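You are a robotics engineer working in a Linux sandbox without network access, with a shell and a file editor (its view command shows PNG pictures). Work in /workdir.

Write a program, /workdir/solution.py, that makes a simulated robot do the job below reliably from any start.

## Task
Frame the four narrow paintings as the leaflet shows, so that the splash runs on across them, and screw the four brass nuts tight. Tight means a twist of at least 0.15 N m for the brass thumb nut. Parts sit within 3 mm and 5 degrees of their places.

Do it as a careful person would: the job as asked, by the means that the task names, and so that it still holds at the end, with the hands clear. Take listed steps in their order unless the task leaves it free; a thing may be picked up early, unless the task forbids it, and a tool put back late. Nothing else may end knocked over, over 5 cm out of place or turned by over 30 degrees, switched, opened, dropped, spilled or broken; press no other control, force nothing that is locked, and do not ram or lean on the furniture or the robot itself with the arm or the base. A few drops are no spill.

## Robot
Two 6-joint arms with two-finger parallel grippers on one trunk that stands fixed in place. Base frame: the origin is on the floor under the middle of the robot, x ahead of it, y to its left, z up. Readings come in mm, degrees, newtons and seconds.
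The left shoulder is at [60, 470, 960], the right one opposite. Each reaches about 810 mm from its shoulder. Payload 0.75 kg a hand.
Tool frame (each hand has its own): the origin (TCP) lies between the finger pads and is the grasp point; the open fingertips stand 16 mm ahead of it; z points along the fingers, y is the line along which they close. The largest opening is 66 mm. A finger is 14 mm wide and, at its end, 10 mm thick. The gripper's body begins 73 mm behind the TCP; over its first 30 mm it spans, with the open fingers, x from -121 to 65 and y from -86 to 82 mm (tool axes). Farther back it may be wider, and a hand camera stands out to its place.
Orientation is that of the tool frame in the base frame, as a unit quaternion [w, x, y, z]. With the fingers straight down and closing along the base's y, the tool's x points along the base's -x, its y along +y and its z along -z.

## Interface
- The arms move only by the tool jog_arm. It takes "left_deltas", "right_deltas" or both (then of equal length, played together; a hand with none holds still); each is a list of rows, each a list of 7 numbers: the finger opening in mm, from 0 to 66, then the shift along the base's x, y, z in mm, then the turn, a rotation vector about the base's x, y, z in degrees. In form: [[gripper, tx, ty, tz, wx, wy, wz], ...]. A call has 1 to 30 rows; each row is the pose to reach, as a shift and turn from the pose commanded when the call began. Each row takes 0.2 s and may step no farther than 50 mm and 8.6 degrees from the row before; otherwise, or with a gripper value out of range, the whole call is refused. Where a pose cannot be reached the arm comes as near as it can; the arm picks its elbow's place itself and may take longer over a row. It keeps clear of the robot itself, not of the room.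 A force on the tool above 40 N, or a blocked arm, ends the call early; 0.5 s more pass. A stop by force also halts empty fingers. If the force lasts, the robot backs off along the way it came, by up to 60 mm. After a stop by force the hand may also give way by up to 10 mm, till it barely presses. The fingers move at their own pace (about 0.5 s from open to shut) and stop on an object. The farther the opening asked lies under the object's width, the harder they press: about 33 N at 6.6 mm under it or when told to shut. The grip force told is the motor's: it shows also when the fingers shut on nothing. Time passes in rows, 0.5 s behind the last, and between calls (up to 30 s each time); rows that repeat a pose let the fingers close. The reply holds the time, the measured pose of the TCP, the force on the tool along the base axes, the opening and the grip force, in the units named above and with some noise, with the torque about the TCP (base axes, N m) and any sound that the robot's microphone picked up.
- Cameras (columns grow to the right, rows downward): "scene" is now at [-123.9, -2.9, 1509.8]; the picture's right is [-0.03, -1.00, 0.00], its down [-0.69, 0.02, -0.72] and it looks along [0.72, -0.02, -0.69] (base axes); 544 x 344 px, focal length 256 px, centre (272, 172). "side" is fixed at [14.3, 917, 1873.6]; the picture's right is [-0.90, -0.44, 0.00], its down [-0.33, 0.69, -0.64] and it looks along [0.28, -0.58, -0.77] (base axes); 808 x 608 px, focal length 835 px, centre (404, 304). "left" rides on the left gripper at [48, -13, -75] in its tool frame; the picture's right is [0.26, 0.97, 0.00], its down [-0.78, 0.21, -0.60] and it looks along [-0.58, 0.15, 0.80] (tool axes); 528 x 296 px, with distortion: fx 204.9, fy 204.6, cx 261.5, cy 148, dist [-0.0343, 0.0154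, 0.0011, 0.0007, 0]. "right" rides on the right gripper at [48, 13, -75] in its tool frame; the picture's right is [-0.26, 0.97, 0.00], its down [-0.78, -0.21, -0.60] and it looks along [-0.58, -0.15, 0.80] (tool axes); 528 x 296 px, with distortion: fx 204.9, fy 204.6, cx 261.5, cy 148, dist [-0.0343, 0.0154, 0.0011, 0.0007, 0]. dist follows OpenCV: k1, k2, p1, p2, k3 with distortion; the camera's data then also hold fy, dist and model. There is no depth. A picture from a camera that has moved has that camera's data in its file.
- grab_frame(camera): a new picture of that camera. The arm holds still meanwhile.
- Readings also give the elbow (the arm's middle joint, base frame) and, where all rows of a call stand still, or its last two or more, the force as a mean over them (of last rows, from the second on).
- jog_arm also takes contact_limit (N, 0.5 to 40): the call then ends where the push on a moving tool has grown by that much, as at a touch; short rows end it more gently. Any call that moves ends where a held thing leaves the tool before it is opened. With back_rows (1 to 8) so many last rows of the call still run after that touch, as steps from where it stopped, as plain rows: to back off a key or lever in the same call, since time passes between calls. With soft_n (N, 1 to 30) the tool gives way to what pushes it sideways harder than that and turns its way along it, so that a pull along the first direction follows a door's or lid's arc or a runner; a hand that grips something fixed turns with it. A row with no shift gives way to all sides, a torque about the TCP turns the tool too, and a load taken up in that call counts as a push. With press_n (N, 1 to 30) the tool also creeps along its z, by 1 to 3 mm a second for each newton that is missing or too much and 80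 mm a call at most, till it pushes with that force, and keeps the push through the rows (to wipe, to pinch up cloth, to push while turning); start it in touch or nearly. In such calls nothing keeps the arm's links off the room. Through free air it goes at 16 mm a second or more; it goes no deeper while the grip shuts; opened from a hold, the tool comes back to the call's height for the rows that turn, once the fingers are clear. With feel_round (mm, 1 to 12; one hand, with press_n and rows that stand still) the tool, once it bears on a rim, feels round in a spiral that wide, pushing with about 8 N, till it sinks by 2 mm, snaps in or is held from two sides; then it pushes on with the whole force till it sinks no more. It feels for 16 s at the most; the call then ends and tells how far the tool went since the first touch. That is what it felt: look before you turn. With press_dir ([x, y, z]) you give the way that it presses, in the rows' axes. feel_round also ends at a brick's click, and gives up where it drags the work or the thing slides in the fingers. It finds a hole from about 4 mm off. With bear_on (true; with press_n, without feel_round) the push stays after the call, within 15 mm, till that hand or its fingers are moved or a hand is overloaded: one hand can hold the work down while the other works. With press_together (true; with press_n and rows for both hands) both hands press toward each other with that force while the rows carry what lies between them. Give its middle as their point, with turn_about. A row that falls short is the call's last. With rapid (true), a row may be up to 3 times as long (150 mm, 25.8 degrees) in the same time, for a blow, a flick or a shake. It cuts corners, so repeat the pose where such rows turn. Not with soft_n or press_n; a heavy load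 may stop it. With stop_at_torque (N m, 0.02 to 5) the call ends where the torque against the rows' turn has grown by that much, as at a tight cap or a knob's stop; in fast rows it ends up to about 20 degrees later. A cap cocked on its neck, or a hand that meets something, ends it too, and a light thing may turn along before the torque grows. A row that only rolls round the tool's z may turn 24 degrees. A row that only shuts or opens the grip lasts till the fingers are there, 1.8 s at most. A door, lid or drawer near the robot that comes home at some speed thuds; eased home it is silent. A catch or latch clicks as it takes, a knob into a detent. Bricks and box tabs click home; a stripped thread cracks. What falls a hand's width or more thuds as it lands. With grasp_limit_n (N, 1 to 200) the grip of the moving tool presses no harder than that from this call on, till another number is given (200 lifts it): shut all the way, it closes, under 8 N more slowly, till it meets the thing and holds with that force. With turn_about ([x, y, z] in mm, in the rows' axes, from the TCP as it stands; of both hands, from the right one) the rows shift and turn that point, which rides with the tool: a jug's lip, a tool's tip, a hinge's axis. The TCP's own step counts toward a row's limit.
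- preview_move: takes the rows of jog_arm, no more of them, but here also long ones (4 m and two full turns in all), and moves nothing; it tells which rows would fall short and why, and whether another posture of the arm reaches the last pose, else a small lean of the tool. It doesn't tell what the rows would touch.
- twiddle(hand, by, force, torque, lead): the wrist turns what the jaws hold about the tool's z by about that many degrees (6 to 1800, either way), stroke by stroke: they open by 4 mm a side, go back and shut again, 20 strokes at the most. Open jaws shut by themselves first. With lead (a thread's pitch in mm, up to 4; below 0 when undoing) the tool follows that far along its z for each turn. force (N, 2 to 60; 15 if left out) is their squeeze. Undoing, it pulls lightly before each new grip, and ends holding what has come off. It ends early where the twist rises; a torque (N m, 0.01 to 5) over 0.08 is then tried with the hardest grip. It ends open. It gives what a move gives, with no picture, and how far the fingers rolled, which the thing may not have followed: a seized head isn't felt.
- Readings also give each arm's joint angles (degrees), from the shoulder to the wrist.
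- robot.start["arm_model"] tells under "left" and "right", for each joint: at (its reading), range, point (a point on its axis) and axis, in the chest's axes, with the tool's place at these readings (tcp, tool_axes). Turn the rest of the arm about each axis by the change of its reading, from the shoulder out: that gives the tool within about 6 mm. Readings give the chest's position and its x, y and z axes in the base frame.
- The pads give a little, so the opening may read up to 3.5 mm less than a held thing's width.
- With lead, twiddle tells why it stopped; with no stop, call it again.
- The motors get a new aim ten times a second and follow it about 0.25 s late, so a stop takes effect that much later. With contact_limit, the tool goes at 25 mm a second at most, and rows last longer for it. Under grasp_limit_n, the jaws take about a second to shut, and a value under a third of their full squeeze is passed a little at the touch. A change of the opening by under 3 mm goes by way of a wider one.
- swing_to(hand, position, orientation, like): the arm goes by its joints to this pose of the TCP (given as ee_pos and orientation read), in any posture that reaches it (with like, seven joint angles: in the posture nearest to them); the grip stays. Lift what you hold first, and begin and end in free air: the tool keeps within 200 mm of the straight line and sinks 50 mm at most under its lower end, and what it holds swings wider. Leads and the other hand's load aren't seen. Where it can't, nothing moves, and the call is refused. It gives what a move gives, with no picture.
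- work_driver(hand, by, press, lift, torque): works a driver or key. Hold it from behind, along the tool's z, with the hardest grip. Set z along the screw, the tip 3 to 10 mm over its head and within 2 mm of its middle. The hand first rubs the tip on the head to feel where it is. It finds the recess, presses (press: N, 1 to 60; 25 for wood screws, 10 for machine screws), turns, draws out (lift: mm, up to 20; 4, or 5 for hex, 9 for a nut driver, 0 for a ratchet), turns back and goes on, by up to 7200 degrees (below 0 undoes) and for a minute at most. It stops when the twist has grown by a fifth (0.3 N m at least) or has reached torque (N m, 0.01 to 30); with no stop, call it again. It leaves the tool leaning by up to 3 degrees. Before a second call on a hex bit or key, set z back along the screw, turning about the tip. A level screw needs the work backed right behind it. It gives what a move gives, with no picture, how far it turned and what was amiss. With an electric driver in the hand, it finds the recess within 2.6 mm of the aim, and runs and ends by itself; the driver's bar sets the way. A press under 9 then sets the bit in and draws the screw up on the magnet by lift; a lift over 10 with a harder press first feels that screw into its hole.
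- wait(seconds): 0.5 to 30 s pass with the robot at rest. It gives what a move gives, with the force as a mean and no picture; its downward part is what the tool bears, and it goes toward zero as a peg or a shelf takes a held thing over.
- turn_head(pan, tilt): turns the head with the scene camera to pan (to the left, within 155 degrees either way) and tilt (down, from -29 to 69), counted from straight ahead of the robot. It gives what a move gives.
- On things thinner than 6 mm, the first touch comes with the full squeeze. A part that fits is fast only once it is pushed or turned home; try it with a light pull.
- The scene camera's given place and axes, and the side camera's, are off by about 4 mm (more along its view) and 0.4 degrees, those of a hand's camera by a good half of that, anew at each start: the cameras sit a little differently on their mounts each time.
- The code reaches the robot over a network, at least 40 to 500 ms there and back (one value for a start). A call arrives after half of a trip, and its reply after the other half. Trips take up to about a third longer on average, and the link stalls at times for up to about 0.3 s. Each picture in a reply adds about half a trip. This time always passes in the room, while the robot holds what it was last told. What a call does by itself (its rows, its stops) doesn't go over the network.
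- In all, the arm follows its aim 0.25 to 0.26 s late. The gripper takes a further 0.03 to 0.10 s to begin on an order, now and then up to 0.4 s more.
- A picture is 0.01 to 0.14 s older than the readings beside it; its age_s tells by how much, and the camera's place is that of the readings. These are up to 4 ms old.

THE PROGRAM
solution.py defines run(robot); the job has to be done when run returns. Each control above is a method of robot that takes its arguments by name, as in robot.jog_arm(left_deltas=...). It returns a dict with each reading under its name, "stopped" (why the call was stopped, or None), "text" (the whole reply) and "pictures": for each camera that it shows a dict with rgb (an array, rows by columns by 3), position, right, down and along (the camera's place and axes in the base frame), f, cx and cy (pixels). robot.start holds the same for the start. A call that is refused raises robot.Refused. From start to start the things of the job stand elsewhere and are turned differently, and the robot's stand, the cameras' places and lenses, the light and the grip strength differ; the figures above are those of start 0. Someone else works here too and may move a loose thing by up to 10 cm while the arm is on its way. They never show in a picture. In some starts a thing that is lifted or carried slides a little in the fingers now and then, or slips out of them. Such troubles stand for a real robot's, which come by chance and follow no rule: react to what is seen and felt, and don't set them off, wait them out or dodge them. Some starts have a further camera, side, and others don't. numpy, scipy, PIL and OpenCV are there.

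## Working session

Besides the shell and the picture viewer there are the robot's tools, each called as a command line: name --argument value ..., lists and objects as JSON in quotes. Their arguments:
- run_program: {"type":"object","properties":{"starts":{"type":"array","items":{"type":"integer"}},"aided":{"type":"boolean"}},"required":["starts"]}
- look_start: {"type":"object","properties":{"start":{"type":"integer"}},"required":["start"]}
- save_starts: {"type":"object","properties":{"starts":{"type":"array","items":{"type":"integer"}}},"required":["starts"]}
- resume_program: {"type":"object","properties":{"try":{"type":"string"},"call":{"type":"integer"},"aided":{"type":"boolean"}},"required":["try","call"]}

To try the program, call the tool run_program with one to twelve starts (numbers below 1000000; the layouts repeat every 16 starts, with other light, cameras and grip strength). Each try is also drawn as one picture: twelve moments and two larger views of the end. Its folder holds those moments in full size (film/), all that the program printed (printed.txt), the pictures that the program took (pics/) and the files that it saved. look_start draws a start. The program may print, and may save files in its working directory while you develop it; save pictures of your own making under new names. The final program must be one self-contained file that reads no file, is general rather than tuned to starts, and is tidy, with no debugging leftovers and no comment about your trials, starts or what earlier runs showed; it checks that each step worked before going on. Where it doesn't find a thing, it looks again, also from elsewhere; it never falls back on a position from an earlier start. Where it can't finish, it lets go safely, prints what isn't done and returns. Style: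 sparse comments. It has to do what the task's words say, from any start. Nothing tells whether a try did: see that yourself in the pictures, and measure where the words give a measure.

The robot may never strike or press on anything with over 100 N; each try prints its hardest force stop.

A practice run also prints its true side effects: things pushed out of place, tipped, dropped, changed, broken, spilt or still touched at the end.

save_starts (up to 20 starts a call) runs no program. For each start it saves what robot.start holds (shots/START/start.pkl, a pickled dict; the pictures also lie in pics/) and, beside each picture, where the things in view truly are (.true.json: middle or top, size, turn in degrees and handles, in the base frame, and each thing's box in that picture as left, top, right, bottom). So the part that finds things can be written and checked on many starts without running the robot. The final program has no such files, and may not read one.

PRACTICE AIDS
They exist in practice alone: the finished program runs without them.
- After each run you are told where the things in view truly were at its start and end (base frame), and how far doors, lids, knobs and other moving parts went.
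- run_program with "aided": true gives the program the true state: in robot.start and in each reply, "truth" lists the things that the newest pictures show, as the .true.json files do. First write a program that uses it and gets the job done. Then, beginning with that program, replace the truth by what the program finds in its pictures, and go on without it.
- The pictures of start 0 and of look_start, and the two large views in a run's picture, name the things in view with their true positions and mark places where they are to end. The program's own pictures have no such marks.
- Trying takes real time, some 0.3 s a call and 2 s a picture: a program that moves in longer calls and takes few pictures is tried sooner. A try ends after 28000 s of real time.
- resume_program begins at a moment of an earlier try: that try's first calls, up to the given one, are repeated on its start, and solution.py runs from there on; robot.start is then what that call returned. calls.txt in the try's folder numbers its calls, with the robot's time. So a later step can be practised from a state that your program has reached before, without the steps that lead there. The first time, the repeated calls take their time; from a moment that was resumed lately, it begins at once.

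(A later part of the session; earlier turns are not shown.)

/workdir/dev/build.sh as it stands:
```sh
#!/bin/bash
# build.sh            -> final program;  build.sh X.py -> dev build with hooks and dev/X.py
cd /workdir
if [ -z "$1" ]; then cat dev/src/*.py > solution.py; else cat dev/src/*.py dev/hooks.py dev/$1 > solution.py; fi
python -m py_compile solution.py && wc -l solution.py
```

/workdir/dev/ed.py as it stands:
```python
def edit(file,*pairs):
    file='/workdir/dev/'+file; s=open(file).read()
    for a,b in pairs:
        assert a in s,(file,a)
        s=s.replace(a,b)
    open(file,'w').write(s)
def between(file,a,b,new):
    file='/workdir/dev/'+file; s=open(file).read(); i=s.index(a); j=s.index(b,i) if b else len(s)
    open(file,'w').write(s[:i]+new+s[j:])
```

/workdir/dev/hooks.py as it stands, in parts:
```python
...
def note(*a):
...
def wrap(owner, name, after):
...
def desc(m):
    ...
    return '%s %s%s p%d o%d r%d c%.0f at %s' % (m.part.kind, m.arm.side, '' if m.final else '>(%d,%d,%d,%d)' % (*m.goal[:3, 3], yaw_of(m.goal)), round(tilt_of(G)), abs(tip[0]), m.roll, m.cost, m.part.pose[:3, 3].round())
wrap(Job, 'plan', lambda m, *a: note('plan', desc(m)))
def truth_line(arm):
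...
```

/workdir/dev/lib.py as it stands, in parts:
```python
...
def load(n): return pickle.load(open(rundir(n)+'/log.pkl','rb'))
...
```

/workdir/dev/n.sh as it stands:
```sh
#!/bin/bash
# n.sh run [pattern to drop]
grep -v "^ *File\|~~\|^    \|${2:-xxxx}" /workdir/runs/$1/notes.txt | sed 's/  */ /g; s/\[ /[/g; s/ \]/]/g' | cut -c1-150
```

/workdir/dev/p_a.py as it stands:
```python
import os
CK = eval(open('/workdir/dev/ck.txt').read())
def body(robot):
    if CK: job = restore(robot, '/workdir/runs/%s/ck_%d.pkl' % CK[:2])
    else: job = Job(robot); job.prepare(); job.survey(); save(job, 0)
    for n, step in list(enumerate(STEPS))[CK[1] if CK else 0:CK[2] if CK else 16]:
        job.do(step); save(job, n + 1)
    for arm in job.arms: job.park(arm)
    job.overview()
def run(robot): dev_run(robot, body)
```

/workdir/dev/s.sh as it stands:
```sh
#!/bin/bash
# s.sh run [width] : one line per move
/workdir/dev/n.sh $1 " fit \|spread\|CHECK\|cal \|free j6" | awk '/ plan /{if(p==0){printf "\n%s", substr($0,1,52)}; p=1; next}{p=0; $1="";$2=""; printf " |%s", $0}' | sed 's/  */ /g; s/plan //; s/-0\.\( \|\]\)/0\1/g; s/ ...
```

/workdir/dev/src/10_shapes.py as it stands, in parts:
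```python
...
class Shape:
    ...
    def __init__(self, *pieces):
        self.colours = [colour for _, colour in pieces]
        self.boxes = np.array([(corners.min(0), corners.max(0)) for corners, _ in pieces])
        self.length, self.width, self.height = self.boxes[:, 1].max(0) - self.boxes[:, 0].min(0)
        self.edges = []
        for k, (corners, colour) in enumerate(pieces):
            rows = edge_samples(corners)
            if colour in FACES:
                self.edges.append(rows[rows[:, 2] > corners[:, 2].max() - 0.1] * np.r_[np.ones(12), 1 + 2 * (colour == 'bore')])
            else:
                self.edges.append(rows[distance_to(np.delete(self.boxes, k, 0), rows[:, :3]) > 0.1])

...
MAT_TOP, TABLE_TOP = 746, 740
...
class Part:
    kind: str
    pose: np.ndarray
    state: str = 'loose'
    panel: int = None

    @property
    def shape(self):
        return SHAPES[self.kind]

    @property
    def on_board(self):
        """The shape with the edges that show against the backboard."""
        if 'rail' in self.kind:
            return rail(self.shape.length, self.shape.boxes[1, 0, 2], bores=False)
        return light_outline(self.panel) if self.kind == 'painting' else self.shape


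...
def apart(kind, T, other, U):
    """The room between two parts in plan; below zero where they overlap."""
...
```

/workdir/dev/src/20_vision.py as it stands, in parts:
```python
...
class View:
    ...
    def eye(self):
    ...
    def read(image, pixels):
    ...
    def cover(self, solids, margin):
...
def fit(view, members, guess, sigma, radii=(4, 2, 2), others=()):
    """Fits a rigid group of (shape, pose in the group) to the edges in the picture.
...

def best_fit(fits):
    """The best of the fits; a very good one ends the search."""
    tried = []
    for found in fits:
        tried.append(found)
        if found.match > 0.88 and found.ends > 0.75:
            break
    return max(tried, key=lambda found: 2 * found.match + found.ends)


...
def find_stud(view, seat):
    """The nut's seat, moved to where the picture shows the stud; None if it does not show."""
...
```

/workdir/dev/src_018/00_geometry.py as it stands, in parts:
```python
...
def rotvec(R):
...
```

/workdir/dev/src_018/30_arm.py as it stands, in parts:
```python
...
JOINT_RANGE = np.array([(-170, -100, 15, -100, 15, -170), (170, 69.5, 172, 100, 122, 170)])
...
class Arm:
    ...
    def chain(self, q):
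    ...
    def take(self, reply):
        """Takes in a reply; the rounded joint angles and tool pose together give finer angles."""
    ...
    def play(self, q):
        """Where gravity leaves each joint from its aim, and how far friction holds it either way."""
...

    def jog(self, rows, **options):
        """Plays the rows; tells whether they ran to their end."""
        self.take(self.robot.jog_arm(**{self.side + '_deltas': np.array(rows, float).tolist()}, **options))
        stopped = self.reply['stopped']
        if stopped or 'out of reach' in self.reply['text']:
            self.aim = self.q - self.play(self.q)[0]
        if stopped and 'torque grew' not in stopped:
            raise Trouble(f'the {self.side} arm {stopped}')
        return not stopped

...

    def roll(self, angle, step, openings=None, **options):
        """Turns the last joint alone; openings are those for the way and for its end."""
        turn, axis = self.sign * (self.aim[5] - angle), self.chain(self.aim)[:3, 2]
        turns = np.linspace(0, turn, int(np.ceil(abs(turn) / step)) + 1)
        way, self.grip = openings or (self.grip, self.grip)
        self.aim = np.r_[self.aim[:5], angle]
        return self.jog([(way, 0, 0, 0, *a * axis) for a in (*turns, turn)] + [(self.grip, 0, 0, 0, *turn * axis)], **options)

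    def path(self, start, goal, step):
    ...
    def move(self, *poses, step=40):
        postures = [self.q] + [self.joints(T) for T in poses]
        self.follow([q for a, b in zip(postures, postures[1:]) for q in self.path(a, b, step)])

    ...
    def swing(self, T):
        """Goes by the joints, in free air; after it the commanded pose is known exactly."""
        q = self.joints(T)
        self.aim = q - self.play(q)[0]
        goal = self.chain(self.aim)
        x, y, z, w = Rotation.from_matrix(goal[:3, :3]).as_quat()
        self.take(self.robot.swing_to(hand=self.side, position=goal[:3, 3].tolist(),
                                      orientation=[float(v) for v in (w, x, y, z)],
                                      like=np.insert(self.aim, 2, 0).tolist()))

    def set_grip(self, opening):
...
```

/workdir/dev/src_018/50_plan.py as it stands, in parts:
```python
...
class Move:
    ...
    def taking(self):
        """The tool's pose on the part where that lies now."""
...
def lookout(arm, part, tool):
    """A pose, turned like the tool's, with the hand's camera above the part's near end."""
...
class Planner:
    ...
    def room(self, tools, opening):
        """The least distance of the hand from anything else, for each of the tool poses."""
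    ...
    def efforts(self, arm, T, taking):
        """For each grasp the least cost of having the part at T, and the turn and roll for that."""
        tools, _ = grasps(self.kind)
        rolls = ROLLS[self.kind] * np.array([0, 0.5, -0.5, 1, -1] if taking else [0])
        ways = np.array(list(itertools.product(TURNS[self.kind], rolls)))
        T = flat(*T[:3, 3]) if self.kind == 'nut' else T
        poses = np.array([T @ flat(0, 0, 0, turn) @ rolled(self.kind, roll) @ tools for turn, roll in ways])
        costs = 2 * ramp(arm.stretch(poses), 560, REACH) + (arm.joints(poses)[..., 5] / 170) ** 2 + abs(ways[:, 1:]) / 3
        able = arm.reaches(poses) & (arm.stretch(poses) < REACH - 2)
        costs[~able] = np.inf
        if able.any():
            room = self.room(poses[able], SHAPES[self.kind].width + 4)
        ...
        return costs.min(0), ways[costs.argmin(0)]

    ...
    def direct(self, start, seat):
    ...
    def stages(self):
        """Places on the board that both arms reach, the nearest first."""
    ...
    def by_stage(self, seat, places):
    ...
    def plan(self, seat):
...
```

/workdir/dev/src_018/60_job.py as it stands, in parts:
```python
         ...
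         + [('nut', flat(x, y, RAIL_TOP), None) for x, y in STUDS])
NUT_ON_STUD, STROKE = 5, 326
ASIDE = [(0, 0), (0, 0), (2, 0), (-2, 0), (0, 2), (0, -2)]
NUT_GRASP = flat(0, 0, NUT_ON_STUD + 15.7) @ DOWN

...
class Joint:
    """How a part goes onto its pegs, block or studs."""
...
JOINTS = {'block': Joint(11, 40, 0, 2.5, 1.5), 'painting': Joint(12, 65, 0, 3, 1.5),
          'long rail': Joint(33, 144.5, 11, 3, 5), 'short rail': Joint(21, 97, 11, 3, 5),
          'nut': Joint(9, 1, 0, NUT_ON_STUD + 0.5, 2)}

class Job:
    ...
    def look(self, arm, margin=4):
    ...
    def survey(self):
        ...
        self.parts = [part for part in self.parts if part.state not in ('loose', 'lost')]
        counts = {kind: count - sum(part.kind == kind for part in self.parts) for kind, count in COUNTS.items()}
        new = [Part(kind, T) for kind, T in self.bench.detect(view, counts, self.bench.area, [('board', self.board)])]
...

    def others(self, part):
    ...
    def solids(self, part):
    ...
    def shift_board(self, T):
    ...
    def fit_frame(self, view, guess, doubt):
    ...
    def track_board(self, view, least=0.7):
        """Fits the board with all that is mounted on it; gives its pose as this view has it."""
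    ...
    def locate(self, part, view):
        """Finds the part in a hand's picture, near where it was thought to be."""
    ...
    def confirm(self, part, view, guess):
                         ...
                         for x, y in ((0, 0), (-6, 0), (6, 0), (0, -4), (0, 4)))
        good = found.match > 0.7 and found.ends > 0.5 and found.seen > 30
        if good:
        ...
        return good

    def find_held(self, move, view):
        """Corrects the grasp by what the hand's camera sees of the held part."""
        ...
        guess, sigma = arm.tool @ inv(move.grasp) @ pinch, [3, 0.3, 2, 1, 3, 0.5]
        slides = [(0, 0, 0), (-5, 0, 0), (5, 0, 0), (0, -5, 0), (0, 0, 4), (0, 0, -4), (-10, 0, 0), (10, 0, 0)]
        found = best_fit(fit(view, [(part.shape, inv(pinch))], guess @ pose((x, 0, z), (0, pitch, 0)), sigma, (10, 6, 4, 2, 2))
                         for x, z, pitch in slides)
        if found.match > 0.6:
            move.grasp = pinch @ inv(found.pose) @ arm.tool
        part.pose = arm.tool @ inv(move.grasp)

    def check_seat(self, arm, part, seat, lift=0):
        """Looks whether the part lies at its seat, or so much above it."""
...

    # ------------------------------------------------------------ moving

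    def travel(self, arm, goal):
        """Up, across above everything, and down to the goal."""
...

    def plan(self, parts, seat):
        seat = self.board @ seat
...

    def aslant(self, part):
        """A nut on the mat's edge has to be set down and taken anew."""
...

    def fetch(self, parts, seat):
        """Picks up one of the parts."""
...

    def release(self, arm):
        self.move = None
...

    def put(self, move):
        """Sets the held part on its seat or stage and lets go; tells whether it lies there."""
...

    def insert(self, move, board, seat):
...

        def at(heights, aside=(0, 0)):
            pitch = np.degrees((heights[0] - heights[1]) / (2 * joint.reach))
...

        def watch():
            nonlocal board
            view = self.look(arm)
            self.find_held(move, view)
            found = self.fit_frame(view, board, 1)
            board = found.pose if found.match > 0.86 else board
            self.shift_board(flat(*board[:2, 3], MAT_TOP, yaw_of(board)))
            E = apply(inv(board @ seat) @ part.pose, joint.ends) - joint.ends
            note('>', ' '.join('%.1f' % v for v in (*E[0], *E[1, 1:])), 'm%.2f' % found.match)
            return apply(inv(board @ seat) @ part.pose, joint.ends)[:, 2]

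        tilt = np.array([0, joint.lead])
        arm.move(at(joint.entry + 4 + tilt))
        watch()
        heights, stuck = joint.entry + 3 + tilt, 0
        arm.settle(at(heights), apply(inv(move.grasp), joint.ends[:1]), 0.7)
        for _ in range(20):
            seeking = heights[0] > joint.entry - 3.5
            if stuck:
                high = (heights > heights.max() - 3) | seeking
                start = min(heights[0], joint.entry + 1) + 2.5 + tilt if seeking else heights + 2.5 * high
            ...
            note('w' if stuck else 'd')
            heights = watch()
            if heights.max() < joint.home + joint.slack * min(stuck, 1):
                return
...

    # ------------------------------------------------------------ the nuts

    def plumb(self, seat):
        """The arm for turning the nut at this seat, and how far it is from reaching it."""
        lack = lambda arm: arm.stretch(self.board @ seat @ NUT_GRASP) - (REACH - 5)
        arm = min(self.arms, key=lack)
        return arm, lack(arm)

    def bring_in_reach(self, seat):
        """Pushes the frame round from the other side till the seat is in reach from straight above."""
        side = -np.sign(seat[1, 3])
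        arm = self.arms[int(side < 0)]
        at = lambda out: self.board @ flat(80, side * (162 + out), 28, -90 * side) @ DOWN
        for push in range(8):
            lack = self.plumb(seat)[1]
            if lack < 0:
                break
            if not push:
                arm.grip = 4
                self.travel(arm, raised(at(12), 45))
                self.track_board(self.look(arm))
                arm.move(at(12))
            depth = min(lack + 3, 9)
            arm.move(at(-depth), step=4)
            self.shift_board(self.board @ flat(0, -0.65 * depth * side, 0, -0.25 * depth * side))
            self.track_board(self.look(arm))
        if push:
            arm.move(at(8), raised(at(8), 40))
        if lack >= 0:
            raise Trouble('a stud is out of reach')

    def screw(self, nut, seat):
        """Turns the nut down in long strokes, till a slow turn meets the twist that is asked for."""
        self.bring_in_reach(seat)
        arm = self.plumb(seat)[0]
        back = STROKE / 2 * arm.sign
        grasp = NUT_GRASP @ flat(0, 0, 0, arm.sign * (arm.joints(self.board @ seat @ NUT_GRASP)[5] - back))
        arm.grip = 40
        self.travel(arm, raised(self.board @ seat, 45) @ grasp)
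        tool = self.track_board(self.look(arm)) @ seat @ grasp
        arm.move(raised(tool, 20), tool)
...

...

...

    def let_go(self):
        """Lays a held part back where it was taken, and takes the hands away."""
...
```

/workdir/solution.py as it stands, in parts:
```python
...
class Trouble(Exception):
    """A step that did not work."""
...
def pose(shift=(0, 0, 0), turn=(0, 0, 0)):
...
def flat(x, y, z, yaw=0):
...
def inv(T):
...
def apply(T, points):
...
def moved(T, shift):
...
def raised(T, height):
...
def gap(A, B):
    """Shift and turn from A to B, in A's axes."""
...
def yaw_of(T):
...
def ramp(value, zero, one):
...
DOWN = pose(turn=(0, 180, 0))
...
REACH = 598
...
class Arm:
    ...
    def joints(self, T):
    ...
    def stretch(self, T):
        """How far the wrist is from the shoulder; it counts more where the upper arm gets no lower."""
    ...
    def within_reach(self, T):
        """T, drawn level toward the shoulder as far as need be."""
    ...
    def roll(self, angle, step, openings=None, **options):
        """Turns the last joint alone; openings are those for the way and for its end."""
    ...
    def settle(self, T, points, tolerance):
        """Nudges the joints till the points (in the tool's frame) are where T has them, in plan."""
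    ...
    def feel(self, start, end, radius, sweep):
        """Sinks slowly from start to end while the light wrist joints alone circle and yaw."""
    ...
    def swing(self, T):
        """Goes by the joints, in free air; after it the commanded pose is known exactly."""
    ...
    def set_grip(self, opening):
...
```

View /workdir/pics/b.png

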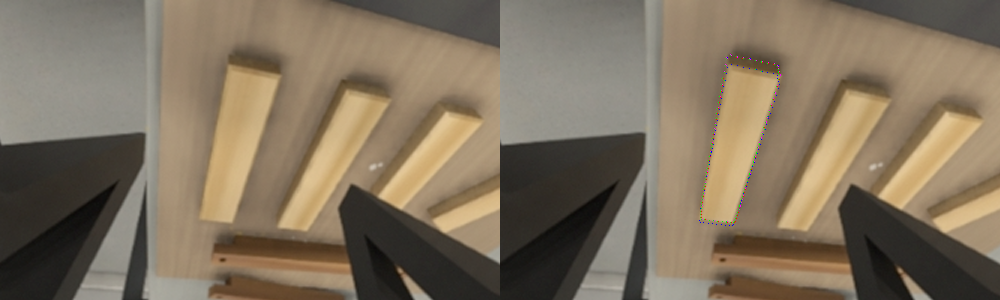

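```bash
cd /workdir; cat > /tmp/e1.py <<'E'
exec(open('/workdir/dev/ed.py').read())
edit('src/10_shapes.py',("    panel: int = None\n","    panel: int = None\n    turns: float = 0\n"))
edit('src/50_plan.py',("costs = 2 * ramp(arm.stretch(poses), 560, REACH) + (arm","costs = 6 * ramp(arm.stretch(poses), 555, REACH) ** 2 + (arm"))
J='src/60_job.py'
edit(J,("NUT_ON_STUD, STROKE = 5, 326\n","STUD_TIP, NUT_ON_STUD, STROKE = 9, 6, 326\n"),
 ("NUT_GRASP = flat(0, 0, NUT_ON_STUD + 15.7) @ DOWN","NUT_GRASP = flat(0, 0, 5 + 15.7) @ DOWN"),
 ("""'short rail': Joint(21, 97, 11, 3, 5),
          'nut': Joint(9, 1, 0, NUT_ON_STUD + 0.5, 2)}""","'short rail': Joint(21, 97, 11, 3, 5)}"),
 ("        counts = {kind: count - sum(","""        view.cover([apply(T, corners) for shape, T in self.solids(None) for corners in shape.pieces], 2)
        counts = {kind: count - sum("""),
 ("good = found.match > 0.7 and found.ends > 0.5","good = found.match > 0.6 and found.ends > 0.5"),
 ("(-10, 0, 0), (10, 0, 0)]","(-10, 0, 0), (10, 0, 0),\n                  (-17, 0, 0), (17, 0, 0)]"),
 ("""        if found.match > 0.6:
            move.grasp = pinch @ inv(found.pose) @ arm.tool
        part.pose = arm.tool @ inv(move.grasp)
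""","""        if found.match > 0.6:
            move.grasp = pinch @ inv(found.pose) @ arm.tool
        part.pose = arm.tool @ inv(move.grasp)
        return found.match > 0.6
"""))
edit('src/10_shapes.py',("        self.colours = [colour for _, colour in pieces]\n","        self.pieces, self.colours = zip(*pieces)\n"))
between(J,"    def check_seat(","    # ------------------------------------------------------------ moving",'''    def check_seat(self, arm, part):
        """Looks whether the part lies where it was put; if it seems not to, looks again from elsewhere."""
        nut = part.kind == 'nut'
        sigma = [1.2, 1.2, 3, 0.5, 0.5, 0.01] if nut else [1.2, 1.2, 0.8, 0.4, 0.3, 0.6]
        above = lookout(arm, part, arm.tool)
        for T in (above, arm.within_reach(raised(above @ pose((-25, 0, 0), (0, 0, np.sign(arm.q[5]) * arm.sign * 40)), 25))):
            self.travel(arm, T)
            view, seat = self.look(arm), inv(self.board) @ part.pose
            goal = self.track_board(view) @ seat
            found = fit(view, [(part.on_board, np.eye(4))], goal, sigma, (4, 2, 2), self.solids(part))
            note('put', gap(goal, found.pose).round(1), 'm%.2f' % found.match)
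            if found.match > (0.5 if nut else 0.78) and np.linalg.norm(gap(goal, found.pose)[:2]) < 3.5:
                return True
        return False

''')
between(J,"    def plan(self, parts, seat):","    def aslant(",'''    def plan(self, parts, seat, seen=()):
        """The best move of any of the parts, or None; those that were seen from close by are preferred."""
        seat = self.board @ seat
        moves = [move for part in parts if not self.aslant(part) and (move := self.planner(part).direct(part.pose, seat))]
        if not moves or min(move.cost for move in moves) > 11:
            planners = map(self.planner, sorted(parts, key=lambda part: part not in seen))
            moves += itertools.islice(filter(None, (p.by_stage(seat, p.stages()) for p in planners)), 1)
        return min(moves, key=lambda move: move.cost - 2 * (move.part in seen), default=None)

''')
between(J,"    def fetch(","    def release(",'''    def choose(self, parts, seat):
        """Looks at the parts from close by, till the best move is that of a part which was seen so."""
        seen = []
        while not (move := self.plan(parts, seat, seen)) or move.part not in seen:
            if len(seen) == len(parts):
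                raise Trouble(f'no {parts[0].kind} can be reached')
            part = move.part if move else next(part for part in parts if part not in seen)
            arm = move.arm if move else self.arms[int(part.pose[1, 3] < 0)]
            arm.grip = 66
            self.travel(arm, lookout(arm, part, move.taking if move else DOWN))
            view = self.look(arm)
            self.locate(part, view)
            for other in self.others(part):
                if other.state == 'loose' and apart(part.kind, part.pose, other.kind, other.pose) < 30:
                    self.confirm(other, view, other.pose)
            seen.append(part)
        return move

    def fetch(self, parts, seat):
        """Picks up one of the parts."""
        for _ in range(3):
            move = self.choose(parts, seat)
            arm, part, planner = move.arm, move.part, self.planner(move.part)
            openings = [min(66, part.shape.width + extra) for extra in (18, 13, 8, 5)]
            arm.grip = max(openings, key=lambda opening: min(planner.room(move.taking[None], opening)[0], 2.5))
            self.travel(arm, raised(move.taking, 32))
            if self.confirm(part, self.look(arm), part.pose):
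                break
            parts = [part]
        else:
            raise Trouble(f'a {part.kind} could not be made out')
        arm.move(raised(move.taking, 20), move.taking)
        for lower in (2, 4):
            if (arm.tool - move.taking)[2, 3] > 2.2:
                arm.move(raised(move.taking, -lower))
        arm.set_grip(0)
        slip = gap(move.taking, arm.tool)
        note('grip %.1f' % arm.opening, slip[:3].round(1))
        if not -4.5 < arm.opening - part.shape.width < 1.5 or (arm.tool - move.taking)[2, 3] > 5:
            raise Trouble(f'a {part.kind} was not gripped well')
        move.grasp = move.grasp @ pose(slip[:3] * (1, 0, 1), slip[3:] * (0, 1, 0))
        move.origin = (part.state, arm.tool @ inv(move.grasp))
        part.state, self.move = 'held', move

''')
between(J,"    def put(self, move):","        def at(heights, aside=(0, 0)):",'''    def hover(self, move, seat, height):
        """Takes the held part over the seat and looks; gives the picture and the board's pose in it."""
        self.travel(move.arm, move.arm.within_reach(raised(self.board @ seat, height) @ move.grasp))
        view = self.look(move.arm)
        self.find_held(move, view)
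        return view, self.track_board(view)

    def put(self, move):
        """Sets the held part on its seat or stage and lets go; tells whether it lies on its seat."""
        arm, part = move.arm, move.part
        seat = inv(self.board) @ move.goal
        if not move.final:
            goal = self.hover(move, seat, 30)[1] @ seat
            arm.move(raised(goal, 4) @ move.grasp)
            arm.move(raised(goal, -2) @ move.grasp, step=8)
        elif part.kind == 'nut':
            self.hang(move, seat)
            seat = raised(seat, NUT_ON_STUD)
        else:
            self.insert(move, seat)
        part.pose, part.state = self.board @ seat, 'staged'
        self.release(arm)
        return move.final and self.check_seat(arm, part)

    def insert(self, move, seat):
        """Lowers the held part step by step, near end first; where it sticks, the wrist feels about."""
        arm, part, joint = move.arm, move.part, JOINTS[move.part.kind]
        board = self.hover(move, seat, joint.entry + 30)[1]

''')
between(J,"        def watch():","        arm.settle(at(heights)",'''        def watch():
            """The ends of the part, from their places in the seat."""
            nonlocal board
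            view = self.look(arm)
            self.find_held(move, view)
            found = best_fit((self.fit_frame(view, board @ pose((x, y, 0)), 1)
                              for x, y in ((0, 0), (4, 0), (-4, 0), (0, 4), (0, -4))), 0.75, 0)
            board = found.pose if found.match > 0.75 else board
            self.shift_board(flat(*board[:2, 3], MAT_TOP, yaw_of(board)))
            E = apply(inv(board @ seat) @ part.pose, joint.ends) - joint.ends
            note('>', ' '.join('%.1f' % v for v in (*E[0], *E[1, 1:])), 'm%.2f' % found.match)
            return apply(inv(board @ seat) @ part.pose, joint.ends) - joint.ends

        tilt = np.array([0, joint.lead])
        for _ in range(3):
            arm.move(at(joint.entry + 4 + tilt))
            if abs(watch()[:, :2]).max() < 3.5:
                break
        heights, stuck = joint.entry + 3 + tilt, 0
''')
edit(J,("heights = watch()\n","heights = watch()[:, 2]\n"))
edit('src/20_vision.py',("def best_fit(fits):","def best_fit(fits, match=0.88, ends=0.75):"),("found.match > 0.88 and found.ends > 0.75","found.match > match and found.ends > ends"))
between(J,"    # ------------------------------------------------------------ the nuts","    def let_go(",'''    # ------------------------------------------------------------ the nuts

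    def hang(self, move, seat):
        """Sets the held nut on its stud, which it shows by sinking lower than beside the stud's middle."""
        arm = move.arm
        at = lambda height, aside=0: raised(goal, height) @ move.grasp @ pose((0, aside, 0))
        height = lambda: (inv(goal) @ arm.tool @ inv(move.grasp))[2, 3]
        for attempt in range(4):
            view, board = self.hover(move, seat, 50 + 8 * attempt)
            stud = find_stud(view, raised(board @ seat, STUD_TIP - 4.5))
            goal = board @ seat if stud is None else raised(stud, 4.5 - STUD_TIP)
            note('stud', 'none' if stud is None else gap(board @ seat, goal)[:2].round(1))
            arm.move(at(STUD_TIP + 6, 6))
            arm.move(at(STUD_TIP - 7, 6), step=4)
            rim, ray = height(), view.eye - goal[:3, 3]
            goal = moved(goal, np.clip(rim - STUD_TIP, -4, 4) * ray / ray[2] * (1, 1, 0))
            arm.move(at(rim + 4, 6), at(rim + 4))
            arm.settle(at(rim + 3), apply(inv(move.grasp), np.zeros((1, 3))), 0.6)
            arm.move(at(rim - 7), step=4)
            note('rim %.1f down %.1f' % (rim, rim - height()))
            if height() > rim - 1.8:
                arm.move(at(rim + 1.5))
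                arm.feel(at(rim + 1.5), at(rim - 7), 2, 0)
                note('felt %.1f' % (rim - height()))
            if rim - 6 < height() <= rim - 1.8:
                return
        raise Trouble('a nut does not go onto its stud')

    def plumb(self, seat):
        """The arm for turning the nut at this seat, and how far it is from reaching it with ease."""
        lack = lambda arm: arm.stretch(self.board @ seat @ NUT_GRASP) - 576
        arm = min(self.arms, key=lack)
        return arm, lack(arm)

    def bring_in_reach(self, seat):
        """Pushes the frame round from the other side till the seat is in reach from straight above."""
        if self.plumb(seat)[1] < 0:
            return
        side = -np.sign(seat[1, 3])
        arm = self.arms[int(side < 0)]
        at = lambda out: self.board @ flat(80, side * (162 + out), 28, -90 * side) @ DOWN
        arm.grip = 4
        self.travel(arm, raised(at(12), 45))
        self.track_board(self.look(arm))
        arm.move(at(12))
        for _ in range(10):
            depth = min(self.plumb(seat)[1] + 2, 7)
            arm.move(at(-depth - 6), step=4)
            self.shift_board(self.board @ flat(0, -0.65 * depth * side, 0, -0.25 * depth * side))
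            self.track_board(self.look(arm))
            note('pushed', self.board[:2, 3].round(), '%.1f lack %.1f' % (yaw_of(self.board), self.plumb(seat)[1]))
            if self.plumb(seat)[1] < -2:
                break
        arm.move(at(8), raised(at(8), 40))
        if self.plumb(seat)[1] > 8:
            raise Trouble('a stud is out of reach')

    def screw(self, nut, seat):
        """Turns the nut down in long strokes, till a slow turn meets more than the twist that is asked for."""
        arm = self.plumb(seat)[0]
        back = STROKE / 2 * arm.sign
        grasp = NUT_GRASP @ flat(0, 0, 0, arm.sign * (arm.joints(self.board @ seat @ NUT_GRASP)[5] - back))
        arm.grip = 40
        self.travel(arm, raised(self.board @ seat, 45) @ grasp)
        tool = self.track_board(self.look(arm)) @ seat @ grasp

        def turn(to, step, twist):
            """One stroke; tells whether the twist ended it."""
            arm.roll(back, 23, openings=(29, 0))
            if abs(arm.opening - 20) > 2.5:
                raise Trouble('a nut was not gripped well')
            free = arm.roll(to, step, stop_at_torque=twist)
            nut.turns += abs(arm.q[5] - back) / 360
            return not free

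        def spin():
            return any(turn(-back, 20, 0.1) for _ in range(9))

        def test(twist):
            return turn(back - 40 * arm.sign, 2, twist)

        def astride(action, *args):
            arm.move(raised(tool, 20), tool)
            arm.settle(tool, np.zeros((1, 3)), 0.7)
            resisted = action(*args)
            self.release(arm)
            arm.swing(raised(arm.tool, 5))
            arm.grip = 40
            return resisted

        for twist in (0.22, 0.19, 0.17):
            if astride(spin) and nut.turns > 4 and astride(test, twist):
                nut.pose = self.board @ seat
                return
        raise Trouble('a nut did not get tight')

    # ------------------------------------------------------------ step by step

    def place(self, kind, seat, panel):
        """Brings a part to the seat, unless one is there."""
        for _ in range(5):
            parts = [part for part in self.parts if (part.kind, part.panel) == (kind, panel)]
            for part in parts:
                if part.state == 'mounted' and np.linalg.norm((part.pose - self.board @ seat)[:2, 3]) < 9:
                    return part
            parts = [part for part in parts if part.state == 'staged'] or [part for part in parts if part.state == 'loose']
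            if not parts:
                raise Trouble(f'a {kind} was not found')
            self.fetch(parts, seat)
            move = self.move
            if self.put(move):
                move.part.state = 'mounted'
        raise Trouble(f'a {kind} does not stay in its place')

    def mount(self, kind, seat, panel):
        if kind != 'nut':
            return self.place(kind, seat, panel)
        self.bring_in_reach(seat)
        nut = self.place(kind, seat, panel)
        try:
            self.screw(nut, seat)
        except Trouble:
            arm = self.plumb(seat)[0]
            self.release(arm)
            if not self.check_seat(arm, nut):
                nut.state = 'lost'
            raise

''')
edit('hooks.py',("wrap(Job, 'plan', lambda m, *a: note('plan', desc(m)))","wrap(Job, 'plan', lambda m, *a: note('plan', desc(m) if m else 'NONE'))"))
E
python /tmp/e1.py && dev/ck.sh p_a.py && python -c "import ast;ast.parse(open('solution.py').read())" && cat dev/t_nut.py | head -40; cat dev/t_plan.py
```

```text
exec(open('/workdir/dev/lib.py').read())
import re
for s in map(int,sys.argv[2:]):
    n=(int(sys.argv[1]),s); L=load(n); notes=open(rundir(n)+'/notes.txt').read().split('\n'); V={v['n']:v for v in L['views']}; kind=None; tag=''
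    for l in notes:
        m=re.match(r'\[(\d+) \d+\] (.*)',l)
        if not m: continue
        c,t=int(m[1]),m[2]
        if t.startswith('plan'):
            if t.split()[1]=='nut' and kind!='p': print(); print(s,end=' ')
            kind='p' if t.split()[1]=='nut' else None
        elif t in('d','w'): tag=t
        elif t[0]=='>' and kind:
            kind='n'; v=V[c]; T=v['truth']; T=T['things'] if isinstance(T,dict) else T
            N=min((t for t in T if 'nut' in t['name']),key=lambda t:np.linalg.norm(t['centre']-v['tool'][:3,3]))
            x=t.split(); print('|%d%s %s %s %s %s'%(c,tag,x[1],x[2],x[3],x[-1]),np.array(N['centre']).astype(int) if np.linalg.norm(N['centre']-v['tool'][:3,3])<40 else '',end=' '); tag=''
        elif t.startswith('put') and kind:
            v=V[c]; T=v['truth']; T=T['things'] if isinstance(T,dict) else T
            N=min((t for t in T if 'nut' in t['name']),key=lambda t:np.linalg.norm(t['centre']-v['tool'][:3,3])); print('| put',np.array(N['centre']).astype(int),end='')
exec(open('/workdir/dev/lib.py').read())
import time
from multiprocessing import Pool
class R: start=pickle.load(open('/workdir/shots/0/start.pkl','rb'))
def desc(m):
    G=m.grasp; tip=apply(G,[(3.6,0,15.7)])[0]
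    return '%s%s p%d o%d r%d c%.0f'%(m.arm.side[0].upper(),'' if m.final else '>(%d,%d,%d,%d)'%(*m.goal[:3,3],yaw_of(m.goal)),round(tilt_of(G))*np.sign(-G[2,0] or 1),abs(tip[0]),m.roll,m.cost)
def one(s):
    b=[t for t in things(s) if 'board' in t['name']][0]['centre']; board=flat(b[0],b[1],746)
    parts=[Part(k,T) for k,T,t in true_parts(s,board) if k!='board']
    if len(parts)<16: parts.append(Part('nut',flat(400,b[1]+600,740)))
    arms=[Arm(R,x) for x in('left','right')]; bench=Bench(board); out=[]; t0=time.time()
    
    seats=[('block',flat(0,y,6)) for y in ROWS]+[('painting',flat(0,y,9)) for y in ROWS[::-1]]+[('long rail',flat(x,0,6,90)) for x in(-97,97)]+[('short rail',flat(0,y,6)) for y in(144.5,-144.5)]+[('nut',flat(x,y,30)) for x,y in STUDS]
    for n,(k,seat) in enumerate(seats):
        line=[]
        for _ in range(3):
            c=[p for p in parts if p.kind==k and p.state!='placed']
            if k=='painting': c=c[:1]
            if any(p.state=='staged' for p in c): c=[p for p in c if p.state=='staged']
            P=[Planner(arms,bench,board,p,[o for o in parts if o is not p]) for p in c]
            ms=[m for p in P if (m:=p.direct(p.part.pose,board@seat))] or [m for p in P[:2] if (m:=p.plan(board@seat))]
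            if not ms: line.append('NONE'); c[0].state='placed'; c[0].pose=board@seat; break
            m=min(ms,key=lambda m:m.cost); line.append(desc(m)); m.part.pose=m.goal; m.part.state='placed' if m.final else 'staged'
            if m.final: break
        if 'NONE' in line or len(line)>1 or m.cost>6 or m.roll or k=='long rail': out.append(k[:2]+str(n)+' '+' + '.join(line))
    return '%d (%.0fs): '%(s,time.time()-t0)+' | '.join(out)
if __name__=='__main__':
    for l in Pool(2).map(one,[int(a) for a in sys.argv[1:]] or range(16)): print(l)
```

```bash
cd /workdir; cat > /tmp/e2.py <<'E'
exec(open('/workdir/dev/ed.py').read())
edit('src/60_job.py',("""            stud = find_stud(view, raised(board @ seat, STUD_TIP - 4.5))
            goal = board @ seat if stud is None else raised(stud, 4.5 - STUD_TIP)
""","""            stud = find_stud(view, board @ seat)
            goal = board @ seat if stud is None else stud
"""))
E
python /tmp/e2.py; dev/ck.sh p_a.py; timeout 550 python dev/t_plan.py | cut -c1-330
```

```text
0 (4s): bl0 L p35 o27 r0 c10 | bl1 R p28 o27 r0 c9 | lo8 L p10 o114 r0 c2 | lo9 L p20 o114 r7 c6 | sh10 R>(343,0,771,90) p0 o68 r0 c10 + L p0 o68 r0 c1 | nu13 L p42 o0 r0 c32
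1 (19s): bl0 R>(328,1,752,90) p0 o27 r0 c11 + L p0 o27 r0 c2 | pa4 L>(358,8,767,90) p10 o37 r0 c10 + R p0 o15 r0 c1 | lo8 R p20 o114 r0 c3 | lo9 R p20 o114 r-15 c8 | sh10 R>(343,1,771,90) p0 o68 r0 c10 + L p0 o68 r0 c1 | nu13 L>(343,-5,771,-59) p0 o3 r0 c12 + R p0 o3 r0 c2 | nu15 L p28 o0 r0 c9
2 (18s): bl0 R>(328,1,752,90) p0 o27 r0 c11 + L p0 o27 r0 c2 | pa4 L>(358,8,767,-90) p10 o37 r0 c10 + R p0 o15 r0 c1 | lo8 R p20 o114 r0 c3 | lo9 R p20 o114 r-15 c8 | sh10 R>(343,1,771,90) p0 o68 r0 c10 + L p0 o68 r0 c1 | nu13 L>(343,-5,771,-59) p0 o3 r0 c12 + R p0 o3 r0 c2 | nu15 L p28 o0 r0 c9
3 (17s): pa4 L>(358,-9,767,90) p0 o37 r0 c10 + R p10 o37 r0 c1 | pa5 L p35 o37 r0 c11 | lo8 R p10 o114 r0 c2 | lo9 R p20 o114 r-7 c6 | sh10 R p28 o68 r-7 c11 | nu13 L>(343,-9,771,-59) p0 o3 r0 c12 + R p0 o3 r0 c2 | nu15 L p42 o0 r0 c30
4 (18s): bl0 R>(328,1,752,90) p0 o27 r0 c11 + L p0 o27 r0 c2 | pa4 L>(358,8,767,90) p10 o37 r0 c10 + R p0 o15 r0 c1 | lo8 R p20 o114 r0 c3 | lo9 R p20 o114 r-15 c8 | sh10 R>(343,1,771,90) p0 o68 r0 c10 + L p0 o68 r0 c1 | nu13 L>(343,-5,771,-90) p10 o0 r0 c12 + R p0 o3 r0 c2 | nu15 L p28 o0 r0 c9
5 (19s): bl0 R>(328,1,752,90) p0 o27 r0 c11 + L p0 o27 r0 c2 | pa4 L>(358,8,767,90) p10 o37 r0 c10 + R p0 o15 r0 c1 | lo8 R p20 o114 r0 c3 | lo9 R p20 o114 r-15 c8 | sh10 R>(343,1,771,90) p0 o68 r0 c10 + L p0 o68 r0 c1 | nu13 L>(343,-5,771,-59) p0 o3 r0 c12 + R p0 o3 r0 c2 | nu15 L p28 o0 r0 c9
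6 (17s): bl0 R>(328,1,752,90) p0 o27 r0 c11 + L p0 o27 r0 c2 | pa4 L>(358,8,767,90) p10 o37 r0 c10 + R p0 o15 r0 c1 | lo8 R p20 o114 r0 c3 | lo9 R p20 o114 r-15 c8 | sh10 R>(343,1,771,90) p0 o68 r0 c10 + L p0 o68 r0 c1 | nu13 L>(343,-5,771,-59) p0 o3 r0 c12 + R p0 o3 r0 c2 | nu15 L p28 o0 r0 c9
7 (14s): pa4 L>(358,-9,767,90) p0 o37 r0 c10 + R p10 o37 r0 c1 | pa5 L p35 o37 r0 c11 | lo8 L p0 o114 r0 c2 | lo9 R p20 o114 r-7 c6 | sh10 R p28 o68 r7 c11 | nu13 L>(343,10,771,-90) p20 o0 r0 c15 + R p0 o3 r0 c2 | nu15 L p42 o0 r0 c33
8 (24s): pa4 L>(358,-33,767,90) p0 o37 r0 c10 + R p0 o37 r0 c1 | pa5 R p28 o37 r0 c9 | pa6 L>(388,-40,767,180) p10 o37 r-10 c19 + R p0 o37 r0 c2 | lo8 R p0 o114 r0 c2 | lo9 R p10 o114 r-7 c5 | nu13 L>(343,-1,771,-59) p0 o3 r0 c12 + R p0 o3 r0 c2 | nu15 L>(343,-7,771,-59) p20 o0 r0 c15 + R p0 o3 r0 c2
9 (17s): bl0 R>(328,1,752,90) p0 o27 r0 c11 + L p0 o27 r0 c2 | pa4 L>(358,8,767,90) p10 o37 r0 c10 + R p0 o15 r0 c1 | lo8 R p20 o114 r0 c3 | lo9 R p20 o114 r-15 c8 | sh10 R>(343,1,771,90) p0 o68 r0 c10 + L p0 o68 r0 c1 | nu13 L>(343,-5,771,-59) p0 o3 r0 c12 + R p0 o3 r0 c2 | nu15 L p28 o0 r0 c9
10 (18s): bl0 R>(328,1,752,90) p0 o27 r0 c11 + L p0 o27 r0 c2 | pa4 L>(358,8,767,-90) p20 o37 r0 c13 + R p0 o15 r0 c1 | lo8 R p20 o114 r0 c3 | lo9 R p20 o114 r-15 c8 | sh10 R>(343,1,771,90) p0 o68 r0 c10 + L p0 o68 r0 c1 | nu13 L>(343,-5,771,-59) p0 o3 r0 c12 + R p0 o3 r0 c2 | nu15 L p28 o0 r0 c9
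11 (4s): bl1 L p35 o27 r0 c10 | lo8 L p0 o114 r0 c2 | lo9 L p10 o114 r7 c5 | sh10 R>(343,23,771,90) p0 o68 r0 c10 + L p0 o68 r0 c1 | nu13 L p28 o0 r0 c11
12 (25s): pa4 L>(358,-33,767,-90) p0 o37 r0 c11 + R p0 o37 r0 c2 | pa5 R p28 o37 r0 c9 | pa6 L>(388,-40,767,180) p20 o37 r0 c12 + R p0 o37 r0 c2 | lo8 R p0 o114 r0 c2 | lo9 R p10 o114 r-7 c5 | nu13 L>(343,-1,771,-59) p0 o3 r0 c12 + R p0 o3 r0 c2 | nu15 L>(343,-1,771,-59) p0 o3 r0 c12 + R p0 o3 r0 c2
13 (13s): bl0 L p35 o27 r-12 c16 | bl1 R>(378,0,752,90) p0 o27 r0 c11 + L p0 o27 r0 c2 | pa4 L p28 o37 r0 c7 | pa6 L p0 o37 r5 c8 | lo8 L p20 o114 r7 c6 | lo9 L p28 o114 r15 c13 | sh10 R>(393,0,771,90) p0 o68 r0 c10 + L p0 o68 r0 c1 | nu13 L>(393,19,771,-59) p0 o3 r0 c15 + R p20 o0 r0 c5
14 (18s): bl0 R>(328,1,752,90) p0 o27 r0 c11 + L p0 o27 r0 c2 | pa4 L>(358,8,767,90) p10 o37 r0 c10 + R p0 o15 r0 c1 | lo8 R p20 o114 r0 c3 | lo9 R p20 o114 r-15 c8 | sh10 R>(343,1,771,90) p0 o68 r0 c10 + L p0 o68 r0 c1 | nu13 L>(343,-5,771,-59) p0 o3 r0 c12 + R p0 o3 r0 c2 | nu15 L p28 o0 r0 c9
15 (5s): bl0 L p35 o27 r6 c12 | bl1 R p28 o27 r0 c9 | pa4 L>(358,12,767,90) p10 o37 r-10 c16 + R p0 o37 r0 c0 | lo8 L p10 o114 r0 c2 | lo9 L p20 o114 r7 c6 | sh10 R>(343,0,771,90) p0 o68 r0 c9 + L p0 o68 r0 c1 | nu13 L p42 o0 r0 c32
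```

```bash
cd /workdir; dev/ck.sh p_a.py 018_start43 12 16
```

```text
[367 551] CHECKPOINT 12 call 367
1 2.2 s swing_to
2 4.6 s swing_to
3 5.9 s turn_head
```

resume_program --try "018_start43" --call 367 --aided true

```text
start 43: the program ran to its end; ended at 1071 s after 204 calls; force stops 0; side effects: none; picture: runs/020_start43/film.png
truly, at the start (base frame, mm): frame backboard middle [403.0, 95.0, 765.0], turned -90.0 degrees; mounting block middle [313.0, -160.0, 753.0], turned -90.0 degrees; narrow painting middle [489.0, 370.0, 754.0], turned 0.0 degrees; mounting block middle [381.0, -160.0, 753.0], turned -90.0 degrees; narrow painting middle [324.0, 392.0, 754.0], turned 175.0 degrees; mounting block middle [449.0, -160.0, 753.0], turned -90.0 degrees; narrow painting middle [572.0, 370.0, 754.0], turned -180.0 degrees; mounting block middle [548.0, -144.0, 753.0], turned -122.0 degrees; narrow painting middle [406.0, 370.0, 754.0], turned 0.0 degrees; long frame rail middle [552.0, 95.0, 758.0], turned -90.0 degrees; short frame rail middle [423.0, -268.0, 758.0], turned 0.0 degrees; long frame rail middle [602.0, 95.0, 758.0], turned -90.0 degrees; short frame rail middle [430.0, -366.0, 757.0], turned -14.0 degrees; brass thumb nut middle [337.0, 578.0, 748.0], turned 165.0 degrees; brass thumb nut middle [482.0, 585.0, 748.0], turned 147.0 degrees; brass thumb nut middle [641.0, 343.0, 751.0], turned 88.0 degrees
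truly, at the end (base frame, mm): frame backboard middle [403.0, 68.0, 765.0], turned -98.0 degrees; narrow painting middle [417.0, 164.0, 763.0], turned -98.0 degrees; narrow painting middle [408.0, 99.0, 763.0], turned -98.0 degrees; narrow painting middle [399.0, 35.0, 763.0], turned -98.0 degrees; narrow painting middle [389.0, -29.0, 763.0], turned -98.0 degrees; long frame rail middle [306.0, 81.0, 764.0], turned -98.0 degrees; short frame rail middle [423.0, 210.0, 764.0], turned 172.0 degrees; long frame rail middle [499.0, 53.0, 764.0], turned -98.0 degrees; short frame rail middle [382.0, -76.0, 764.0], turned -8.0 degrees; brass thumb nut middle [478.0, -89.0, 784.0], turned 14.0 degrees; brass thumb nut middle [519.0, 197.0, 784.0], turned 80.0 degrees; brass thumb nut middle [641.0, 343.0, 751.0], turned 88.0 degrees; brass thumb nut middle [327.0, 224.0, 784.0], turned -153.0 degrees; teal t-shirt middle [300.0, -745.0, 762.0]; frame leaflet middle [745.0, 95.0, 873.0], turned -90.0 degrees; framing board middle [448.0, 95.0, 743.0], turned -90.0 degrees
truly, parts that move: light switch rocker turns from -7 (shut) to 7 (open) degrees: 7 at the start, 7 to 7 on the way, 7 at the end
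used(got["refused"])
Refused: row 1 steps farther than a row can; nothing moved

calls 202 sim 1071 real 857
```

```bash
cd /workdir; dev/s.sh 020_start43 900; grep -A14 Traceback runs/020_start43/notes.txt | grep -v "^ *[~^]" | cut -c1-140 | tail -12
```

```text
[0 0] nut left p0 o3 r0 c2 at [473 585 740] | grip 19.7 [0.6 -0.2 -0.7] | stud [-0.7 0.3] | rim 8.7 down 0.2 | felt 3.7 | put [0 -0.1 -1.4 0 0 0] m0.66 | roll 0.1 STOPPED j6 -54 op 20 tq -0.18 F [-4 2 0] [506.4 239.6 798.2] [507 235 784] y87 t0 [406 94 765] y-92 t0 [448 95 743] y-90 t0 | roll 0.22 STOPPED j6 155 op 19.7 tq -0.14 F [5 -3 1] [507.1 238 800.1] [507 235 784] y87 t0 [405 94 765] y-92 t0 [448 95 743] y-90 t0 | pushed [406 90] -2.7 lack 22.2 | pushed [406 83] -3.9 lack 14 | pushed [406 78] -5.1 lack 7.2 | pushed [406 73] -6.3 lack -0.3 | pushed [407 70] -6.9 lack -3.2
[68 708] nut left>(339,12,771,-59) p0 o3 r0 c12 | grip 19.6 [0.6 -1 -0.6]
[80 738] nut right p10 o0 r0 c3 at [339 13 77 | grip 19.6 [0.8 1.4 0.5] | stud [-1.2 0.7] | rim 9.1 down 0.7 | felt 4.7 | put [-0.1 0.2 -2.5 0 0 0] m0.85 | roll 0.1 STOPPED j6 66 op 19.6 tq -0.19 F [4 4 -1] [479.6 -84.2 800.2] [484 -89 784] y21 t0 [406 67 765] y-97 t0 [448 95 743] y-90 t0 | roll 0.22 STOPPED j6 -133 op 20 tq 07 F [-10 -7 0] [481.9 -87.3 800.1] [481 -90 784] y14 t0 [405 67 766] y-98 t0 [448 95 743] y-90
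[139 889] nut left p0 o3 r0 c2 at [594 522 74 | grip 20.2 [1.6 -0.1 -0.1] | stud [-0.3 1.2] | rim 5 down 0.5 | felt 4.3 | put [0.3 1.2 -0.2 0 0 0] m0.86 | roll 0.1 STOPPED j6 -115 op 19.6 tq -0.10 F [-1 2 0] [326.8 225.9 796] [324 223 784] y-140 t0 [401 67 766] y-98 t0 [448 95 743] y-90 t0 | roll 0.22 STOPPED j6 137 op 19.9 tq 08 F [0 -1 -1] [327.6 225.5 796.8] [327 224 784] y-153 t0 [403 68 765] y-98 t0 [448 95 743] y-90
[197 1058] nut left>(336,13,771,14) p10 o0 r6 c | STOP jog_arm time: 1069.3 left_ee_pos: [574.4, 342.5, 858.6] left_orientation: [001, 0.993, 091, 0.074] left_contact_force: [-6.2, 1 | TROUBLE row 1 steps farther than a row can; nothing moved | Traceback (most recent call last): | 1 steps farther than a row can; nothing moved | | of the above exception, another exception occurred: | | recent call last): | 1 steps farther than a row can; nothing moved | 

--
Traceback (most recent call last):
  File "solution.py", line 1606, in dev_run
    try: body(SPY)
  File "solution.py", line 1617, in body
    job.do(step); save(job, n + 1)
  File "solution.py", line 1532, in do
    self.let_go()
  File "solution.py", line 1522, in let_go
    self.release(arm)
  File "solution.py", line 1302, in release
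    arm.move(arm.within_reach(raised(arm.tool, 21)))
```

```bash
cd /workdir; cat > dev/lg.py <<'E'
# lg.py run start a b : raw calls
exec(open('/workdir/dev/lib.py').read())
L=load((int(sys.argv[1]),int(sys.argv[2]))); a,b=int(sys.argv[3]),int(sys.argv[4])
for n,name,kw,r in L['log']:
    if a<=n<=b:
        side='left' if 'left_deltas' in kw or kw.get('hand')=='left' else 'right'; rows=kw.get(side+'_deltas',[])
        print(n,name[:3],side[0],len(rows),np.round(rows[-1],0) if rows else '','->',np.round(r[side+'_ee_pos']),'op',r[side+'_opening'],'j',np.round(np.delete(r[side+'_joint angles'],2)),r['stopped'] or '')
        if len(sys.argv)>5: print(np.round(rows,0)); print([l for l in r['text'].split('\n') if ':' not in l[:22] or 'reach' in l])
E
python dev/lg.py 20 43 196 202; python dev/lg.py 20 43 202 202 v | tail -22; grep "^\[19[6-9]\|^\[20" runs/020_start43/notes.txt | cut -c1-150
```

```text
196 jog l 4 [25.  0.  1. 21.  0. -0.  0.] -> [329. 228. 815.] op 24.7 j [ 42.  19. 115.  -1.  48. 138.] 
197 swi l 0  -> [327. 230. 815.] op 24.7 j [ 42.  19. 115.  -1.  48. 138.] 
198 jog l 7 [ 66.  79.  40.  17.  -2.   4. -94.] -> [406. 266. 841.] op 65.5 j [ 30.  23. 102.   0.  59.  32.] 
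199 jog l 6 [ 66.  86.  39.  11.   3.   5. -99.] -> [491. 305. 851.] op 65.5 j [ 24.  31.  86.  -8.  66. -71.] 
200 jog l 11 [ 66.  80.  38.   9.   1.  -1. -87.] -> [574. 342. 858.] op 65.5 j [  14.   36.   77.   -2.   60. -170.] 
201 jog l 6 [66. 20.  1.  3.  2. -1. 92.] -> [574. 342. 859.] op 65.5 j [  14.   36.   76.   -2.   60. -175.] 
202 jog l 2 [66.  0.  0.  0.  0.  0.  0.] -> [575. 342. 859.] op 65.5 j [  14.   36.   76.   -2.   60. -175.] 
202 jog l 2 [66.  0.  0.  0.  0.  0.  0.] -> [575. 342. 859.] op 65.5 j [  14.   36.   76.   -2.   60. -175.] 
[[66.  0.  0.  0.  0.  0.  0.]
 [66.  0.  0.  0.  0.  0.  0.]]
["left joints allow a turn about the tool's z of: [0.0, -350.0]"]
[20 588]   fit board m 0.95 e 1.00 n 710 d [-1.3  1.3  0.2 -0.  -0.1 -0. ] sd [0.5 0.3 0.3 0.2 0.2 0.2]
[20 588]   fit nut m 0.66 e 0.75 n 79 d [-0.  -0.1 -1.4  0.  -0.  -0. ] sd [0.8 0.5 1.9 0.5 0.5 0. ]
[20 588] put [-0.  -0.1 -1.4  0.  -0.  -0. ] m0.66
[197 1058] CHECKPOINT 15 call 197
[197 1058] plan nut left>(336,13,771,14) p10 o0 r6 c17 at [635. 347. 740.]
[201 1069] STOP jog_arm time: 1069.3 left_ee_pos: [574.4, 342.5, 858.6] left_orientation: [-0.001, 0.993, -0.091, 0.074] left_contact_force: [-6.2, 1.
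[201 1069] TROUBLE row 1 steps farther than a row can; nothing moved
[202 1071] Traceback (most recent call last):
```

```bash
cd /workdir; cat > /tmp/e3.py <<'E'
exec(open('/workdir/dev/ed.py').read())
between('src/30_arm.py',"    def jog(self, rows","    def roll(",'''    def jog(self, rows, aim, **options):
        """Plays the rows, which end at the aim; tells whether they ran to their end."""
        self.take(self.robot.jog_arm(**{self.side + '_deltas': np.array(rows, float).tolist()}, **options))
        stopped = self.reply['stopped'] or 'out of reach' in self.reply['text'] and 'fell short'
        self.aim = self.q - self.play(self.q)[0] if stopped else aim
        if stopped and 'torque grew' not in stopped:
            raise Trouble(f'the {self.side} arm {stopped}')
        return not stopped

    def send(self, aims):
        while aims:
            start, rows = self.chain(self.aim), []
            for q in aims[:30]:
                T = self.chain(q)
                if rows and abs(q - self.aim).max() > 110:
                    break
                rows.append((self.grip, *(T - start)[:3, 3], *rotvec(T @ inv(start))))
            self.jog(rows, aims[len(rows) - 1], rapid=True)
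            aims = aims[len(rows):]

''')
edit('src/30_arm.py',("""        self.aim = np.r_[self.aim[:5], angle]
        return self.jog([(way, 0, 0, 0, *a * axis) for a in (*turns, turn)] + [(self.grip, 0, 0, 0, *turn * axis)], **options)
""","""        rows = [(way, 0, 0, 0, *a * axis) for a in (*turns, turn)] + [(self.grip, 0, 0, 0, *turn * axis)]
        return self.jog(rows, np.r_[self.aim[:5], angle], **options)
"""),
("postures = [self.q] + [self.joints(T) for T in poses]","postures = [self.q] + [np.clip(self.joints(T), *JOINT_RANGE) for T in poses]"),
("""        self.aim = q - self.play(q)[0]
        goal = self.chain(self.aim)
""","""        aim = q - self.play(q)[0]
        goal = self.chain(aim)
"""),
("like=np.insert(self.aim, 2, 0).tolist()))\n","like=np.insert(aim, 2, 0).tolist()))\n        self.aim = aim\n"))
E
python /tmp/e3.py; grep -h "STOP" runs/01[5-8]_start*/notes.txt | grep -v STOPPED | cut -c1-130 | head; dev/ck.sh p_a.py; cp -r dev/src dev/src_021
```

```text
[320 565] STOP twiddle the arm has no room for the strokes time: 565.0
[355 806] STOP twiddle the grip shut on nothing time: 805.8
[378 956] STOP twiddle the grip shut on nothing time: 955.8
[449 780] STOP jog_arm stopped in row 5 (left hand): the torque grew by the amount asked; the commanded pose is now the measured o
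[452 786] STOP jog_arm stopped in row 9 (left hand): the torque grew by the amount asked; the commanded pose is now the measured o
[569 1004] STOP jog_arm stopped in row 5 (right hand): the held thing left the tool; the commanded pose is now the measured one ti
[678 1198] STOP jog_arm stopped in row 3 (left hand): the torque grew by the amount asked; the commanded pose is now the measured 
[777 1366] STOP jog_arm stopped in row 4 (right hand): the torque grew by the amount asked; the commanded pose is now the measured
[780 1371] STOP jog_arm stopped in row 6 (right hand): the torque grew by the amount asked; the commanded pose is now the measured
[292 467] STOP jog_arm stopped in row 4 (right hand): the held thing left the tool; the commanded pose is now the measured one
```

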